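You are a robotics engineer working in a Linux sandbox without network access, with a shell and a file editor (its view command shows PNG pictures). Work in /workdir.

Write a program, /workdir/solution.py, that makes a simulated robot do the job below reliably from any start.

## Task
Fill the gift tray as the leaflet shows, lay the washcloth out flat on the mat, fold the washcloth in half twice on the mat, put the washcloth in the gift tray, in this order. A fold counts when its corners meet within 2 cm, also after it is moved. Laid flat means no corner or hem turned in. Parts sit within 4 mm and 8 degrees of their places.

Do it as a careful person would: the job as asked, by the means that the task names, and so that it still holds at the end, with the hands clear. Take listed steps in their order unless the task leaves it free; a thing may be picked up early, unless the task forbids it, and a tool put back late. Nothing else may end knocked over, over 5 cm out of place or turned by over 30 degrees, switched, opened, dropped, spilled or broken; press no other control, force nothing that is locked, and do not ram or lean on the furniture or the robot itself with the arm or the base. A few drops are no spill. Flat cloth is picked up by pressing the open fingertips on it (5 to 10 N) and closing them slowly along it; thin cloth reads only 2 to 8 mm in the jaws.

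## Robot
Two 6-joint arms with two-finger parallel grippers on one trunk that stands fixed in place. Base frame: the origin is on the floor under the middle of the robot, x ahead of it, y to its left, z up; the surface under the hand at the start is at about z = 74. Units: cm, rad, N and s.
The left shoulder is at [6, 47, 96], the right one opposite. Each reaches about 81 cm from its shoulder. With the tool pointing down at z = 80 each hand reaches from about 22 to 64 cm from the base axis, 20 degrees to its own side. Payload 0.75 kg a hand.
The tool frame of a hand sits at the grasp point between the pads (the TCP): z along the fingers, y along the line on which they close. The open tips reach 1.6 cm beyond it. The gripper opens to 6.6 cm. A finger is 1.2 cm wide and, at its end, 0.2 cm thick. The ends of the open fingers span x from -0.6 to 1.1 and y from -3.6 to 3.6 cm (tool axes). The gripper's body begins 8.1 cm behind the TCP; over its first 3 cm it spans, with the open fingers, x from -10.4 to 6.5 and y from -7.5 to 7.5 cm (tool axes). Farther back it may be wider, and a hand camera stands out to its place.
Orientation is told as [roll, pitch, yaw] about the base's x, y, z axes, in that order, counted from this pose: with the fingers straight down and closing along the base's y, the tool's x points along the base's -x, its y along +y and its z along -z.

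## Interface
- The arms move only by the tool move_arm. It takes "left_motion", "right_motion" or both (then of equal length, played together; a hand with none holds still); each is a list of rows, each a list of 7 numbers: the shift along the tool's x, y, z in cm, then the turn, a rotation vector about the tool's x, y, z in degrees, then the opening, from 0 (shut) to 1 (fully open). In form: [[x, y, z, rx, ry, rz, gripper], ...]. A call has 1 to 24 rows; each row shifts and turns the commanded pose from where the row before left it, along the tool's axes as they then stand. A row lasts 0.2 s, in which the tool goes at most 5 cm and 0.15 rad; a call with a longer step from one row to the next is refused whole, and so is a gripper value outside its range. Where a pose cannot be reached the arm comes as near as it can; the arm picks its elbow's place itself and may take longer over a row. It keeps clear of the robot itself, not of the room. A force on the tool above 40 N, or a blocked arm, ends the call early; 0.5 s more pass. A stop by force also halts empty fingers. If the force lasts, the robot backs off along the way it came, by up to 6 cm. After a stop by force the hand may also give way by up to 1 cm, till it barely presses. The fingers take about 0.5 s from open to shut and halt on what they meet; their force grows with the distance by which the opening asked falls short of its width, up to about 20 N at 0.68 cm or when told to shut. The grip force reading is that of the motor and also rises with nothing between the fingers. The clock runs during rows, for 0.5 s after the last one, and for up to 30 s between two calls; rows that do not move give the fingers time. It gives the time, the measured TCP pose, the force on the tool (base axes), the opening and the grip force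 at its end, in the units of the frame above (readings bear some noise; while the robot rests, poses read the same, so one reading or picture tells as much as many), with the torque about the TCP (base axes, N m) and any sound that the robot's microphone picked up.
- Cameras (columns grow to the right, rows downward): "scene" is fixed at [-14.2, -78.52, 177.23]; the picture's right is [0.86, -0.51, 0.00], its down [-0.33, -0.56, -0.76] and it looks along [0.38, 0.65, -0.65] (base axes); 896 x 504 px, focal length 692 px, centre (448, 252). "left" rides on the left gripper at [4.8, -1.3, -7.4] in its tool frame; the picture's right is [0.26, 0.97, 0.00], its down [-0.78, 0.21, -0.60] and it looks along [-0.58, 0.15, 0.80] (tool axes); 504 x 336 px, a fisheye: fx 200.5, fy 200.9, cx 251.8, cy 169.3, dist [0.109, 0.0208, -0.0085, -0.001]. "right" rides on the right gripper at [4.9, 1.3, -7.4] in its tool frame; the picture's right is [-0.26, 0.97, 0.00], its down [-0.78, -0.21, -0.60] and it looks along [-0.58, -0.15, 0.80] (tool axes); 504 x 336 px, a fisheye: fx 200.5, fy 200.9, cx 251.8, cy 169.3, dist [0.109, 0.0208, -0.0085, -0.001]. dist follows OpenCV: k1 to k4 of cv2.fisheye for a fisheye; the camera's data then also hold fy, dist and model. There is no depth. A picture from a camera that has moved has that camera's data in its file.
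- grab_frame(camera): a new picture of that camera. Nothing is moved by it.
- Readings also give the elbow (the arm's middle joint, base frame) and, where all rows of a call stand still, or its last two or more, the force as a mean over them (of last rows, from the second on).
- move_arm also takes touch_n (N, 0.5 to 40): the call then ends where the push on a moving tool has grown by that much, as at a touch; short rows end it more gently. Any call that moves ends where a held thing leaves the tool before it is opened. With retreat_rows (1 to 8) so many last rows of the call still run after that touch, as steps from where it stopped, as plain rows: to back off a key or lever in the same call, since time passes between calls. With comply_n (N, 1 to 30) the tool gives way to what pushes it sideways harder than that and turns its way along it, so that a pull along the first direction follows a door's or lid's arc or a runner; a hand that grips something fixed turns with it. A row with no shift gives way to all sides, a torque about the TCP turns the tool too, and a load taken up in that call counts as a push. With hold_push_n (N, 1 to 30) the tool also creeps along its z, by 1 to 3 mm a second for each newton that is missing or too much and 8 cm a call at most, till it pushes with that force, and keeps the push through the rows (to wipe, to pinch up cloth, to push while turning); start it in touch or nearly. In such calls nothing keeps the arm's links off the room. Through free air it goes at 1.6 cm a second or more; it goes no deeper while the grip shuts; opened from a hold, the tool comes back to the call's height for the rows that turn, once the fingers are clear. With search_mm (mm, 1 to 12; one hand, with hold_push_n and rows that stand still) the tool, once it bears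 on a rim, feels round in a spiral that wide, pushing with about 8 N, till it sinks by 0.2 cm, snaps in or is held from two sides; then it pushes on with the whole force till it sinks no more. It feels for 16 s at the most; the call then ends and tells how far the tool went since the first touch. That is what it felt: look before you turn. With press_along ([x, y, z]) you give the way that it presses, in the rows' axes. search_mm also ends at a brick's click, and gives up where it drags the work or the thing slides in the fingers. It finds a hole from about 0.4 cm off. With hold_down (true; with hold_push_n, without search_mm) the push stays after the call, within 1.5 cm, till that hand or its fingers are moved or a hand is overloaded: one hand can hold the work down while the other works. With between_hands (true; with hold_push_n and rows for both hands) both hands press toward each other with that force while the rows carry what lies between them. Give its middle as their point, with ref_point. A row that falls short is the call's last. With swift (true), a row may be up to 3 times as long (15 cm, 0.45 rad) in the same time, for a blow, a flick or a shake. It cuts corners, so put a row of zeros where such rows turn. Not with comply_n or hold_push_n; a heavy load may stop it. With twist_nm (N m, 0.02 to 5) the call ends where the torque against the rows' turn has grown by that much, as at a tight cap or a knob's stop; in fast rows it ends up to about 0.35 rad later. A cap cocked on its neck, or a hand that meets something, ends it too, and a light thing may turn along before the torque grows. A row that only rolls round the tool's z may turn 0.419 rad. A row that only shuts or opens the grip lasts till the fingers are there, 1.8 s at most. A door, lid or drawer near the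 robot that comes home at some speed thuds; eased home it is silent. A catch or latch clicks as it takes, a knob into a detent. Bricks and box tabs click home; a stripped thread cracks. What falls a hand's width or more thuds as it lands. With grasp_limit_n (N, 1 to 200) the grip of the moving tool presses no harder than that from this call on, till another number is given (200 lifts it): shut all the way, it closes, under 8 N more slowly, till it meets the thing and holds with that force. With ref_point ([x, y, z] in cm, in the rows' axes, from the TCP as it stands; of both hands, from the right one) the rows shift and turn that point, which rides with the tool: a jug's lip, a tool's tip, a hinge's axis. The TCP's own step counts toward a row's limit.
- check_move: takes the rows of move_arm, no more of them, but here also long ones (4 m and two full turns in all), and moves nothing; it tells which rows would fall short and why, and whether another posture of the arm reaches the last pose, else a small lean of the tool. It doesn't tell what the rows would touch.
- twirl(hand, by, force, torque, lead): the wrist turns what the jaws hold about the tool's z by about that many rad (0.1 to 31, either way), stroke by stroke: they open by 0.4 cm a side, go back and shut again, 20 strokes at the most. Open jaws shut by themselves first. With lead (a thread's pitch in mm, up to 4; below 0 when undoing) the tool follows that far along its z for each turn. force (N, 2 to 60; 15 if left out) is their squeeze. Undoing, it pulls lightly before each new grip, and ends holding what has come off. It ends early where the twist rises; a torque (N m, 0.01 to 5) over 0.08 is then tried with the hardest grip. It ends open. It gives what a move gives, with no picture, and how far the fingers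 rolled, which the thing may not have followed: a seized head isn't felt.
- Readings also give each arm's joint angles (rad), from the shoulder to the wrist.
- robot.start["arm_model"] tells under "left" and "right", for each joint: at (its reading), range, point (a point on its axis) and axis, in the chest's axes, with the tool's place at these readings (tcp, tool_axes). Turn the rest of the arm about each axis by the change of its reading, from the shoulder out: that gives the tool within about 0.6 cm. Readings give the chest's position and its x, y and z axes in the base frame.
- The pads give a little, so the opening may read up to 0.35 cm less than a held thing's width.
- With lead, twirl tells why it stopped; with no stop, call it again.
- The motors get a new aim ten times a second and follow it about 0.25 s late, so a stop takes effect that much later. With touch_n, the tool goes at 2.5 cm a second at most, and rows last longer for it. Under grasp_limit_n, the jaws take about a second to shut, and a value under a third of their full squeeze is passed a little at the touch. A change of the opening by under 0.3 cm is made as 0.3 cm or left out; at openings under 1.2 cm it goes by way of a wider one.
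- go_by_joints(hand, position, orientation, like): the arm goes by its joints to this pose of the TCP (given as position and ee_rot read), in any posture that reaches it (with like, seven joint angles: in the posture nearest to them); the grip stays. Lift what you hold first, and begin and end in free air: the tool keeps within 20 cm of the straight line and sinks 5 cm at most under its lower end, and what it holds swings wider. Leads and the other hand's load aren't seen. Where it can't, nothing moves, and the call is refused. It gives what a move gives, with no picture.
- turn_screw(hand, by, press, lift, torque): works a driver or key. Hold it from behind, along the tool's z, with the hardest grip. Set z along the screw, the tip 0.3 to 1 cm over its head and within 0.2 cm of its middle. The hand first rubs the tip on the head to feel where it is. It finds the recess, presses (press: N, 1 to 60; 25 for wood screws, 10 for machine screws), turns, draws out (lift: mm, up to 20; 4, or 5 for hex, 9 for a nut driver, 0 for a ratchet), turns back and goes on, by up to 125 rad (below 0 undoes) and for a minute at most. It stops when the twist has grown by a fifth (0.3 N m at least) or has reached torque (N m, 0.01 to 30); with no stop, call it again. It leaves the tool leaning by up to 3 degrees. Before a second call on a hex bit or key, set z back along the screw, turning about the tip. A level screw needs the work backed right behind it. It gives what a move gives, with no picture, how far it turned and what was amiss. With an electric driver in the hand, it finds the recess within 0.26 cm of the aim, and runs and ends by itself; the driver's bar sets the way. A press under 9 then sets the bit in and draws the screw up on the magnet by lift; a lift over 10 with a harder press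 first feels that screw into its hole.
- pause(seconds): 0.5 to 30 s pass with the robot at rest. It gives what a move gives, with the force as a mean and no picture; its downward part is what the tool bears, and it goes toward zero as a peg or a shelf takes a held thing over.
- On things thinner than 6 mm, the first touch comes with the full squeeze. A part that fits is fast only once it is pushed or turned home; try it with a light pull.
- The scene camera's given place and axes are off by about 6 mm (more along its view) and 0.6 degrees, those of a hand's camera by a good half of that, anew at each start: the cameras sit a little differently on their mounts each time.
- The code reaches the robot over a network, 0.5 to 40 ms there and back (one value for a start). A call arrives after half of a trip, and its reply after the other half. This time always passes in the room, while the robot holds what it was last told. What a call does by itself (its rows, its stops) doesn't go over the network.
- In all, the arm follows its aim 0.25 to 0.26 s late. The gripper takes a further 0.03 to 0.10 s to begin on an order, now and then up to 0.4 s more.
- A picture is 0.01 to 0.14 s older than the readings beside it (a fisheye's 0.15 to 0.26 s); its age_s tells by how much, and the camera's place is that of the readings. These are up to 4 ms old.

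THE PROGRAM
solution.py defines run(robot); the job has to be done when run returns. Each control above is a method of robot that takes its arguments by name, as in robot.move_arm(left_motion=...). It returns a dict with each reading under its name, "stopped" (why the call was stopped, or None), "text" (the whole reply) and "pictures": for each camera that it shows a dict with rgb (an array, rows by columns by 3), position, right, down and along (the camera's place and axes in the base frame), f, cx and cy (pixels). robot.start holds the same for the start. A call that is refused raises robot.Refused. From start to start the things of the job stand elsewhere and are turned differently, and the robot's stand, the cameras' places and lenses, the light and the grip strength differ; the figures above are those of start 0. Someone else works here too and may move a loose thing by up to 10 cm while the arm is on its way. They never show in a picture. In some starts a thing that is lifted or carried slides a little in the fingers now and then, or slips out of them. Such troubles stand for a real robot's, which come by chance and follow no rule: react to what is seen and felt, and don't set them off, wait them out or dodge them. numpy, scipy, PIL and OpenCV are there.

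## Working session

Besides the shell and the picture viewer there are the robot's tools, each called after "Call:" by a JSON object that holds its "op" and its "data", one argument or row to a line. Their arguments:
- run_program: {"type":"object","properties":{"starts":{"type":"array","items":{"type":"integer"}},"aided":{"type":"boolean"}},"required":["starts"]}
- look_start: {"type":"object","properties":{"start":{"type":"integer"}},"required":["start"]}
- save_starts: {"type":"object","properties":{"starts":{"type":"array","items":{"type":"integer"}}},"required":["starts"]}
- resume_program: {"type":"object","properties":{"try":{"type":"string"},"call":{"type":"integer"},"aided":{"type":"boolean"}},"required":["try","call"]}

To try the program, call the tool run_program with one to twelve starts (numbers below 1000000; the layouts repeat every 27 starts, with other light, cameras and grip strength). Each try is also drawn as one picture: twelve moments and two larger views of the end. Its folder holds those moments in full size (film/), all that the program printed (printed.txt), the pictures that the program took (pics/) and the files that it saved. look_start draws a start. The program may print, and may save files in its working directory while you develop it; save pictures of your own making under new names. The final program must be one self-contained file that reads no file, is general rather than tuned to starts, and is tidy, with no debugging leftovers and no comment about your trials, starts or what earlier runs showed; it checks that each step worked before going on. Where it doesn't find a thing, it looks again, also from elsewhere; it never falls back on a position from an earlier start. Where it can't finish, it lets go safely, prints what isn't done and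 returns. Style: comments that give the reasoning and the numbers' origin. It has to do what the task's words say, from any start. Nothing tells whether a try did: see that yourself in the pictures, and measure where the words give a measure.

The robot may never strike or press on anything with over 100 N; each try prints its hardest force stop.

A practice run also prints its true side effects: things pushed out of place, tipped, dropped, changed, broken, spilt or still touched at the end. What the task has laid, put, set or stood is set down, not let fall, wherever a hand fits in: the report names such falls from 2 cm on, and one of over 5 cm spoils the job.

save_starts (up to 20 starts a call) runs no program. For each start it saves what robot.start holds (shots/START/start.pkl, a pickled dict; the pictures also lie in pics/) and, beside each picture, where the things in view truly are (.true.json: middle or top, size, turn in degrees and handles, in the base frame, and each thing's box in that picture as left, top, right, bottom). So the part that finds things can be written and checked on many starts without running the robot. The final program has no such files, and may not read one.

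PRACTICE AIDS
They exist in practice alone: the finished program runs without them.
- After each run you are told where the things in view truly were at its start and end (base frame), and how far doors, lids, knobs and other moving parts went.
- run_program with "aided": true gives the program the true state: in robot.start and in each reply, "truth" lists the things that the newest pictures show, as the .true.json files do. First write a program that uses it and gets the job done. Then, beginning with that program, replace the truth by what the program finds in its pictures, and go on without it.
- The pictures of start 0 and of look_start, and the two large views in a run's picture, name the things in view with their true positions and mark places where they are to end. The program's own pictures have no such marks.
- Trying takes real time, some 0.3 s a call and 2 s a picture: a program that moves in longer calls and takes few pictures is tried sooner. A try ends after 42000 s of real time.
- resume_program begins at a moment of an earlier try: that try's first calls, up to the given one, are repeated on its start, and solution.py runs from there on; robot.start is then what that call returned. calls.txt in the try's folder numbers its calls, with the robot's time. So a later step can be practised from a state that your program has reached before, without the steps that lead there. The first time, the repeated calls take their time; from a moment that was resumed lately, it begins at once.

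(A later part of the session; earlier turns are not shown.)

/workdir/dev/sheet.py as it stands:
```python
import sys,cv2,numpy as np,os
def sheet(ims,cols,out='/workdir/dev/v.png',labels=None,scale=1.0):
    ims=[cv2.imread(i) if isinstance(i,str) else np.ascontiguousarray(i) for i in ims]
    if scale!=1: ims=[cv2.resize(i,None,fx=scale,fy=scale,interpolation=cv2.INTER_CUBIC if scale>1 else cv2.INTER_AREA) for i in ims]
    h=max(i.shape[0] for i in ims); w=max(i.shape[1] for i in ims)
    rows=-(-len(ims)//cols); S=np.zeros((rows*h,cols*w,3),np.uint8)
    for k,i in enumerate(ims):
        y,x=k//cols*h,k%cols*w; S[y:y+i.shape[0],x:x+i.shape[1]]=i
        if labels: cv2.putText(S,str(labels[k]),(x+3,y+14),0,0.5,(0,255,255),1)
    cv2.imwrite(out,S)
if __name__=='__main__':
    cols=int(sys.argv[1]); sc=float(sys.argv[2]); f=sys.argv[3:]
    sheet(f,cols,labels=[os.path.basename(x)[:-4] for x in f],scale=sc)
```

```bash
cd /workdir && sed -n 1,75p src/d_things.py; cat dev/t_lmc.py; cat dev/rd.py
```

```text
# ---------------------------------------------------------------------------
# Finding things: their colours give a rough pose, their edges the exact one
# ---------------------------------------------------------------------------

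class Thing:
    """A shape and its pose, which rides with its carrier: a thing, a hand or None."""

    def __init__(self, shape):
        self.shape, self.name = shape, shape.name
        self.carrier = self.offset = self.held_width = None
        self.seated = False

    def settle(self, M, carrier):
        self.carrier, self.offset = carrier, M if carrier is None else inv(carrier.pose) @ M

    def rides_on(self, carrier):
        return self.carrier is carrier or (isinstance(self.carrier, Thing) and self.carrier.rides_on(carrier))

    @property
    def pose(self):
        return self.offset if self.carrier is None else self.carrier.pose @ self.offset

    @property
    def middle(self):
        return apply(self.pose, self.shape.middle)

    @property
    def points(self):
        return apply(self.pose, self.shape.points)


def lean_of(M):
    """Degrees between a pose's z and the vertical."""
    return np.degrees(np.arccos(min(1.0, abs(M[2, 2]))))


def level_grid(low, high, step, z):
    xs, ys = (np.arange(a, b + step / 2, step) for a, b in zip(low, high))
    return np.stack([*np.meshgrid(xs, ys, indexing="ij"), np.full((len(xs), len(ys)), z)], -1)


def votes(view, colour):
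    """For a colour 1, for the bare ground -1, and less against for what may hide it."""
    ground = view.mask("table") | view.mask("mat")
    return np.select([view.mask(colour), ground, view.clear], [1.0, -1.0, -0.4], 0.0)


def candidates(shape, views, area):
    """The likeliest places in an area: spots of the thing's colour and size."""
    found = []
    # From straight above, the lip balm shows nothing but its cap.
    for part in shape.parts if shape is BALM else shape.parts[:1]:
        grid = level_grid(*area, 0.5, TABLE + part.points[:, 2].mean())
        seen = sum(view.at(view.clear, grid) for view in views)
        plan = sum(view.at(view.mask(part.colour), grid) for view in views) / (seen + 0.5)
        sigma = np.sqrt(shape.size[0] * shape.size[1]) / 3 / 0.5
        blurred = [cv2.GaussianBlur(plan, (0, 0), k * sigma, borderType=cv2.BORDER_CONSTANT) for k in (1, 2.5)]
        score = blurred[0] - blurred[1]
        peaks = (score == cv2.dilate(score, disc(6))) & (score > max(0.01, 0.4 * score.max()))
        found += list(grid[peaks][np.argsort(-score[peaks])[:3]])
    return found


def match(shape, stance, views, centre, radius, yaws, floor):
    """Slides the thing's silhouettes, with a border that counts against, over the
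    views' votes. Returns the best agreement (1 at most) and its pose."""
    step = np.clip(shape.size.max() / 40, 0.15, 0.3)
    level = floor + apply(stance, shape.middle)[2]
    half = int((norm(shape.size[:2]) / 2 + shape.size[2] + 1) / step)
    slack = int(radius / step)
    grid = level_grid(centre[:2] - (half + slack) * step, centre[:2] + (half + slack) * step, step, level)
    colours = {part.colour for part in shape.parts} - {None}
    plans = {(view, colour): view.at(votes(view, colour), grid) for view in views for colour in colours}
exec(open('/workdir/dev/rd.py').read())
src=open('/workdir/dev/layers.py').read()
import warnings; warnings.simplefilter('ignore')
name,n,ang,sig=sys.argv[1],int(sys.argv[2]),eval(sys.argv[3]),float(sys.argv[4])
src=src.replace('(20, 37, 53, 70)',repr(ang)).replace('0.09 **',f'{sig} **').replace('size=(300, 31)','size=(100, 31)').replace('[0.85, -0.65]','[1.1, -1.0]').replace('(0.45, 0.7)','(0.25, 0.25)').replace('0.3 * wild[:, 2:3]','0.15 * wild[:, 2:3]').replace('sinh(0.6 * luck) / 0.6','sinh(0.4 * luck) / 0.4')
exec(src)
ch=np.random.default_rng(1)
SETS={'a':[(0,0,20),(-17,-4,20),(-4,-17,20),(11,11,20)],
      'b':[(0,0,18),(-20,-20,14),(-11,-11,14),(8,8,14),(17,17,14)],
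      'c':[(0,0,18),(-24,-6,14),(-6,-24,14),(-9,-9,14),(14,14,14)],
      'd':[(0,0,18),(-20,-20,14),(-13,-13,14),(-7,-7,14),(7,7,14),(17,17,14),(14,-14,14),(-14,14,14)]}
S=SETS[name]; T=np.random.default_rng(5).normal(size=(n,31)); out=[]; t0=time.time()
for k in range(n):
    true=Layers.corners(T[k:k+1]); L=Layers(ch); row=[]
    for st in (2,3):
        t=ch.normal(0,0.1,2); sights=[]
        for e in S:
            eye=np.array(e,float); f=norm(eye)/20; r=-Layers.misses(true[st],(eye,0))[0]+FACING@(t+ch.normal(0,0.06*f,2))+ch.normal(0,0.05*f,len(FACING)); sights.append((eye,r))
        m=L.add(st,sights); g=np.maximum(L.gaps(2),L.gaps(3)); row+=[(g<2).mean(),np.median(g)]
    G=max(cdist(true[s][0,:,:2],true[s][0,:,:2]).max() for s in(2,3)); c=L.corners(L.luck)[3]; e=c.mean(0)-true[3][0]; e[:,:2]-=e[:,:2].mean(0); out.append(row+[G,m]+list(e.ravel()))
out=np.array(out); ok=out[:,4]<2
print(sys.argv[1:],'time %.1f'%((time.time()-t0)/n),'base',ok.mean(),'final err %.2f'%(out[:,3]-out[:,4]).std(),'prior sd %.2f'%out[:,4].std(),'misfit',np.percentile(out[:,5],[50,90]),'corner err',out[:,6:].std(0))
for c,nm in((0,'mat'),(2,'tray')): print('  ',nm,[f'{th}: acc {(out[:,c]>th).mean():.2f} ok {ok[out[:,c]>th].mean():.2f}' for th in(0.5,0.7,0.8,0.9)])
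import sys,pickle,glob; sys.path.insert(0,'/workdir/dev')
import os,time
SRC=sorted(glob.glob('/workdir/src/[a-y]_*.py'))
exec(''.join(open(f).read() for f in SRC))
from sheet import sheet
np.set_printoptions(precision=2,suppress=True,linewidth=200)
def rd(run): return pickle.load(open(f'/workdir/runs/{run}/log.pkl','rb'))
def calls(log): return [e for e in log if e[0] not in ('note','start')]
def tdict(tr): return {a['name']+('_goal' if 'top' in a and a['name']=='gift tray' else ''):a for a in tr or []}
def views(log, final=True, only=None):
    """Views of a log; calibration pictures get the final calibration"""
    st=log[0][2]; arms={h:Arm(h,st) for h in ('left','right')}; out=[]; tr=tdict(st.get('truth'))
    cal=[k for n,k,r in log if n=='note' and k['tag']=='cal']
    for n,k,r in log:
        if r.get('truth'): tr={**tr,**tdict(r['truth'])}
        if n=='grab_frame': pic=r['pictures'][k['camera']]
        if n=='note' and k['tag']=='view' and (only is None or k['n'] in only):
            a=arms[k['arm']]; a.q=k['q']; a.errors=k['errors']; a.mounts=k['mounts']; a.width=k['width']
            if final and cal and k['n']<=cal[0]['n']: a.errors=cal[0]['errors'][a.name]; a.mounts=cal[0]['mounts'][a.name]
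            v=View(pic,a.tool@a.mount(),a); v.balance(k['colour']); v.truth=tr; v.n=k['n']; v.width=a.width; out.append(v)
    return out
def bgr(v): return np.uint8(v.rgb[:,:,::-1]).copy()
def TPv(v,name): a=v.truth[name]; return upright(*a['centre'],a.get('yaw',0))
def rectify(v,F,xr,yr,res,z=0):
    X,Y=np.meshgrid(np.arange(xr[0],xr[1],res),np.arange(yr[1],yr[0],-res))
    uv=v.project(apply(F,np.stack([X,Y,np.full_like(X,z)],-1))).astype(np.float32)
    return cv2.remap(bgr(v),uv[...,0],uv[...,1],cv2.INTER_CUBIC)
def says(run, grep=''):
    for n,k,r in rd(run):
        if n=='note' and k['tag']=='say' and grep in k['text']: print(f"[{k['n']} t{k['time']:.0f}]",k['text'])
def shots(log):
    """(call number, camera, picture, scene tag)"""
    out=[]; n=0
    for i,(nm,k,r) in enumerate(log):
        if nm in('note','start'): continue
        n+=1
        if nm=='grab_frame':
            nx=log[i+1][1] if i+1<len(log) else {}
            out.append((n,k['camera'],r['pictures'][k['camera']],nx.get('name','')))
    return out
def crop(p,P,half=130):
    C=inv(camera_pose(p)); c=apply(C,P); u=np.array([p['cx'],p['cy']])+p['f']*c[:2]/c[2]; h=int(half*140/c[2])
    im=cv2.getRectSubPix(np.ascontiguousarray(p['rgb'][:,:,::-1]),(3*h,2*h),tuple(map(float,u))); return cv2.resize(im,(504,336),interpolation=cv2.INTER_CUBIC)
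def film(run,lo=0,hi=9999,cams=('scene','left','right'),cols=5,scale=0.75,P=(40,0,85),half=130,out='/workdir/dev/v.png',show=True):
    S=[s for s in shots(rd(run)) if lo<=s[0]<=hi and s[1] in cams]
    ims=[crop(p,P,half) if c=='scene' else p['rgb'][:,:,::-1] for n,c,p,t in S]; lab=[f'{run[-2:]} {n} {c[0]} {t}' for n,c,p,t in S]
    if show: sheet(ims,cols,labels=lab,scale=scale,out=out)
    return ims,lab
TN={'tray':'gift tray','insert':'wooden insert','candle':'lavender candle','bottle':'bath salts bottle','lip balm':'lip balm','soap':'honey soap','card':'gift card','card rest':'card rest'}
SHAPES=[TRAY,INSERT,CANDLE,BOTTLE,BALM,SOAP,CARD,REST]
def calG(log):
    cal=[k for n,k,r in log if n=='note' and k['tag']=='cal'][0]
    for n,k,r in log:
        t=tdict(r.get('truth'))
        if 'mat' in t: return cal['mat']@inv(upright(*t['mat']['top'],0))
def truepose(tr,sh,G):
    a=tr[TN[sh.name]]; return G@upright(*a['centre'],a['yaw'])@pose((0,0,-a['size'][2]/2))
```

```bash
cd /workdir && sed -n 75,184p src/d_things.py; sed -n 140,175p src/b_view.py; grep -n "^def \|^class " src/b_view.py
```

```text
    plans = {(view, colour): view.at(votes(view, colour), grid) for view in views for colour in colours}
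    best = (-np.inf, None)
    for yaw in yaws:
        M = upright(*centre[:2], floor, yaw) @ stance
        agreement = weight = 0.0
        for (view, colour), plan in plans.items():
            own, other = np.zeros((2, 2 * half + 1, 2 * half + 1), np.uint8)
            for part in shape.parts:
                rays = apply(M, part.corners) - view.eye
                cast = view.eye + rays * ((level - view.eye[2]) / np.minimum(rays[:, 2:], -1.0))
                cells = np.int32(16 * ((cast[:, :2] - centre[:2]) / step + half)[:, ::-1])
                cv2.fillConvexPoly(own if part.colour == colour else other, cv2.convexHull(cells), 1, shift=4)
            template = (2 * np.float32(own) - cv2.dilate(own, disc(4))) * (1 - other)
            agreement = agreement + cv2.matchTemplate(plan, template, cv2.TM_CCORR)
            weight = weight + cv2.matchTemplate(np.float32(plan != 0), np.abs(template), cv2.TM_CCORR)
        # Half a silhouette is added, so that a glimpse cannot score high.
        score = agreement / (weight + 0.5 * np.abs(template).sum() + 1)
        cell = np.unravel_index(score.argmax(), score.shape)
        if score[cell] > best[0]:
            best = (score[cell], shifted(M, np.r_[(np.array(cell) - slack) * step, 0]))
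    return best


def visible_edges(shape, M, view, others):
    """The edges that no part of the thing itself, or of another, hides from a view."""
    edges = shape.edges(apply(inv(M), view.eye))
    points = apply(M, edges[:, :3])
    shown = view.at(view.clear, points) > 0.5
    for other, place in [(shape, M)] + [(thing.shape, thing.pose) for thing in others]:
        eye = apply(inv(place), view.eye)
        rays = apply(inv(place), points) - eye
        for part in other.parts:
            # Its own parts are shrunk, or they would hide their edges; others grow by their error.
            margin = -0.03 if other is shape else 0.08
            shown &= entry(eye, rays, part.solid + [0, 0, 0, margin]) > 1
    return edges[shown]


# How far a pose may be from the guess (cm and rad): resting on a support, in level
# axes, and held in the jaws, in the tool's axes, where it can slide and swivel.
RESTING = (1.0, 1.0, 0.2, 0.01, 0.01, 0.1)
HELD = (0.5, 0.1, 0.5, 0.015, 0.1, 0.02)
ASKEW = (0.7, 0.7, 0.4, 0.1, 0.1, 0.05)   # with one side on the rim of its seat


def fit_shape(shape, guess, views, others, reach=5.0, spread=RESTING, axes=None):
    """Fits a shape to the edges in views, from up to `reach` pixels away. Returns
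    its pose, the share of its edge points that agree and their number."""
    frame = pose(apply(guess, shape.middle)) if axes is None else axes
    in_frame, change = inv(frame) @ guess, np.eye(4)
    for reach in np.geomspace(reach, 1.5, 4):
        M, sightings, total = frame @ change @ in_frame, [], 0
        for view in views:
            edges = visible_edges(shape, M, view, others)
            points, pixels, normals = find_edges(view, M, edges, view.smooth, reach, least=7.0)
            sightings.append((view, frame, apply(in_frame, points), pixels, normals))
            total += len(edges)
        change, miss, _ = fit_edges(sightings, change, np.eye(4), spread, reach / 3)
    agreeing = (np.abs(miss) < 0.8).sum()
    return frame @ change @ in_frame, agreeing / (total + 10), agreeing


def facing(view, point, within=60.0):
    return norm(point - view.eye) < within and view.at(view.lens, np.array([point]))[0] > 0.5


def nearest_views(views, point):
    return sorted((view for view in views if facing(view, point)), key=lambda view: norm(view.eye - point))[:4]


def askew_fits(shape, seat, views, others):
    """Scored poses of a part that hangs in its seat, with one side on the rim."""
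    fits = []
    for way, rise in itertools.product(range(0, 360, 90 if shape.period else 60), (0.45, 0.8)):
        half = min(np.abs(heading(way)) @ shape.size, shape.size[:2].max()) / 2
        guess = seat @ pose(UP * (POCKET_DEPTH - rise), rot(heading(way + 90) * min(0.45, rise / half)))
        M, share, _ = fit_shape(shape, guess, views, others, 9.0, ASKEW)
        agreement, _ = match(shape, pose(R=M[:3, :3]), views, M[:3, 3], 0.3, [0], M[2, 3])
        fits.append((agreement + share - 0.1, M))   # in doubt, a part stands straight
    return fits


def search(shape, views, others, area, floors=(TABLE + 0.25,), last=None, seat=None):
    """The pose of a shape somewhere in an area (lowest and highest x, y), or None. Its
    last known pose, if it stood upright, is always among those tried, and so is its seat."""
    hits, fits = [], []
    if seat is not None and nearest_views(views, seat[:3, 3]):
        fits = askew_fits(shape, seat, nearest_views(views, seat[:3, 3]), others)
    if last is not None and lean_of(last) < 10 and nearest_views(views, last[:3, 3]):
        level = upright(*last[:2, 3], min(floors, key=lambda floor: abs(floor - last[2, 3])), yaw_of(last))
        hits.append((1.0, level, np.eye(4), shape.period, nearest_views(views, last[:3, 3])))
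    for centre in candidates(shape, views, area):
        near = nearest_views(views, centre)
        for stance, floor in itertools.product(shape.stances if near else [], floors):
            turns = 180 if shape.period else 360 * (abs(stance[2, 2]) < 0.9)
            agreement, M = match(shape, stance, near, centre, 2 + shape.size.max() / 4, range(0, max(turns, 1), 15), floor)
            hits.append((agreement, M @ inv(stance), stance, turns, near))
            if shape is TRAY:   # nearly square, so a quarter turn may score better by chance
                hits.append((agreement, M @ upright(0, 0, 0, 90), stance, turns, near))
    for _, base, stance, turns, near in sorted(hits, key=lambda hit: -hit[0])[:5]:
        yaws = yaw_of(base) + (np.arange(-9, 10, 1.5) if turns else np.zeros(1))
        agreement, rough = match(shape, stance, near, base[:3, 3], 1.5, yaws, base[2, 3])
        # A silhouette may be the same after half a turn; inner edges tell which is right.
        for turn in range(0, max(shape.period, 1), 180) if agreement > 0.15 else []:
            M, share, _ = fit_shape(shape, rough @ upright(0, 0, 0, turn), near, others)
            fits.append((agreement + share, M))
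    # True poses score 0.3 to 0.65 by colour and 0.6 to 0.95 by edges.
    score, M = max(fits, key=lambda fit: fit[0], default=(0, None))
    search.last = (score, 0)
    return M if score > 0.8 else None
    "purple": (58, 16, 0.18, 9, -1.2, 9),
    "pink": (15, 18, 0.13, 9, -0.8, 9),
    "blue": (160, 16, 0.25, 9, -0.9, 9),
    "white": (0, 180, 0, 0.1, -0.35, 9),
}


# ---------------------------------------------------------------------------
# Fitting shapes to the edges in pictures
# ---------------------------------------------------------------------------

def polyline(corners, spacing=0.25, closed=True):
    """Points along a polygon, each with its tangent, clear of the corners."""
    corners = np.array(corners, float)
    ends = np.roll(corners, -1, axis=0) if closed else corners[1:]
    parts = []
    for a, b in zip(corners, ends):
        count = max(2, int(norm(b - a) / spacing))
        shares = (np.arange(count) + 0.75) / (count + 0.5)
        parts.append(np.c_[a + shares[:, None] * (b - a), np.tile(unit(b - a), (count, 1))])
    return np.vstack(parts)


def rectangle(x, y, length, width, z):
    """Corners, anticlockwise from above."""
    return np.array([[x + i * length / 2, y + j * width / 2, z] for i, j in ((-1, -1), (1, -1), (1, 1), (-1, 1))])


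def find_edges(view, M, edges, image, reach, kind="step", least=3.0):
    """Looks across model edges for the image's own. Returns the model points
    that found one, with its pixel and normal.

    kind: "step" is any change of colour, "drop" a fall from an edge's left to
    its right, "ridge" a thin bright line.
    """
    pixels = view.project(apply(M, edges[:, :3]))
7:def finger_solids(width, margin=0.0):
21:def entry(origin, directions, solid):
29:def sample(image, pixels):
37:def disc(radius):
41:class View:
151:def polyline(corners, spacing=0.25, closed=True):
163:def rectangle(x, y, length, width, z):
168:def find_edges(view, M, edges, image, reach, kind="step", least=3.0):
199:def fit_edges(sightings, M, prior, spread, scale):
228:def mat_guesses(view):
245:def fit_mat(view, guess):
273:def adjust(arms, sightings, mat):
293:def sight_mat(view, mat):
304:def calibrate(body):
```

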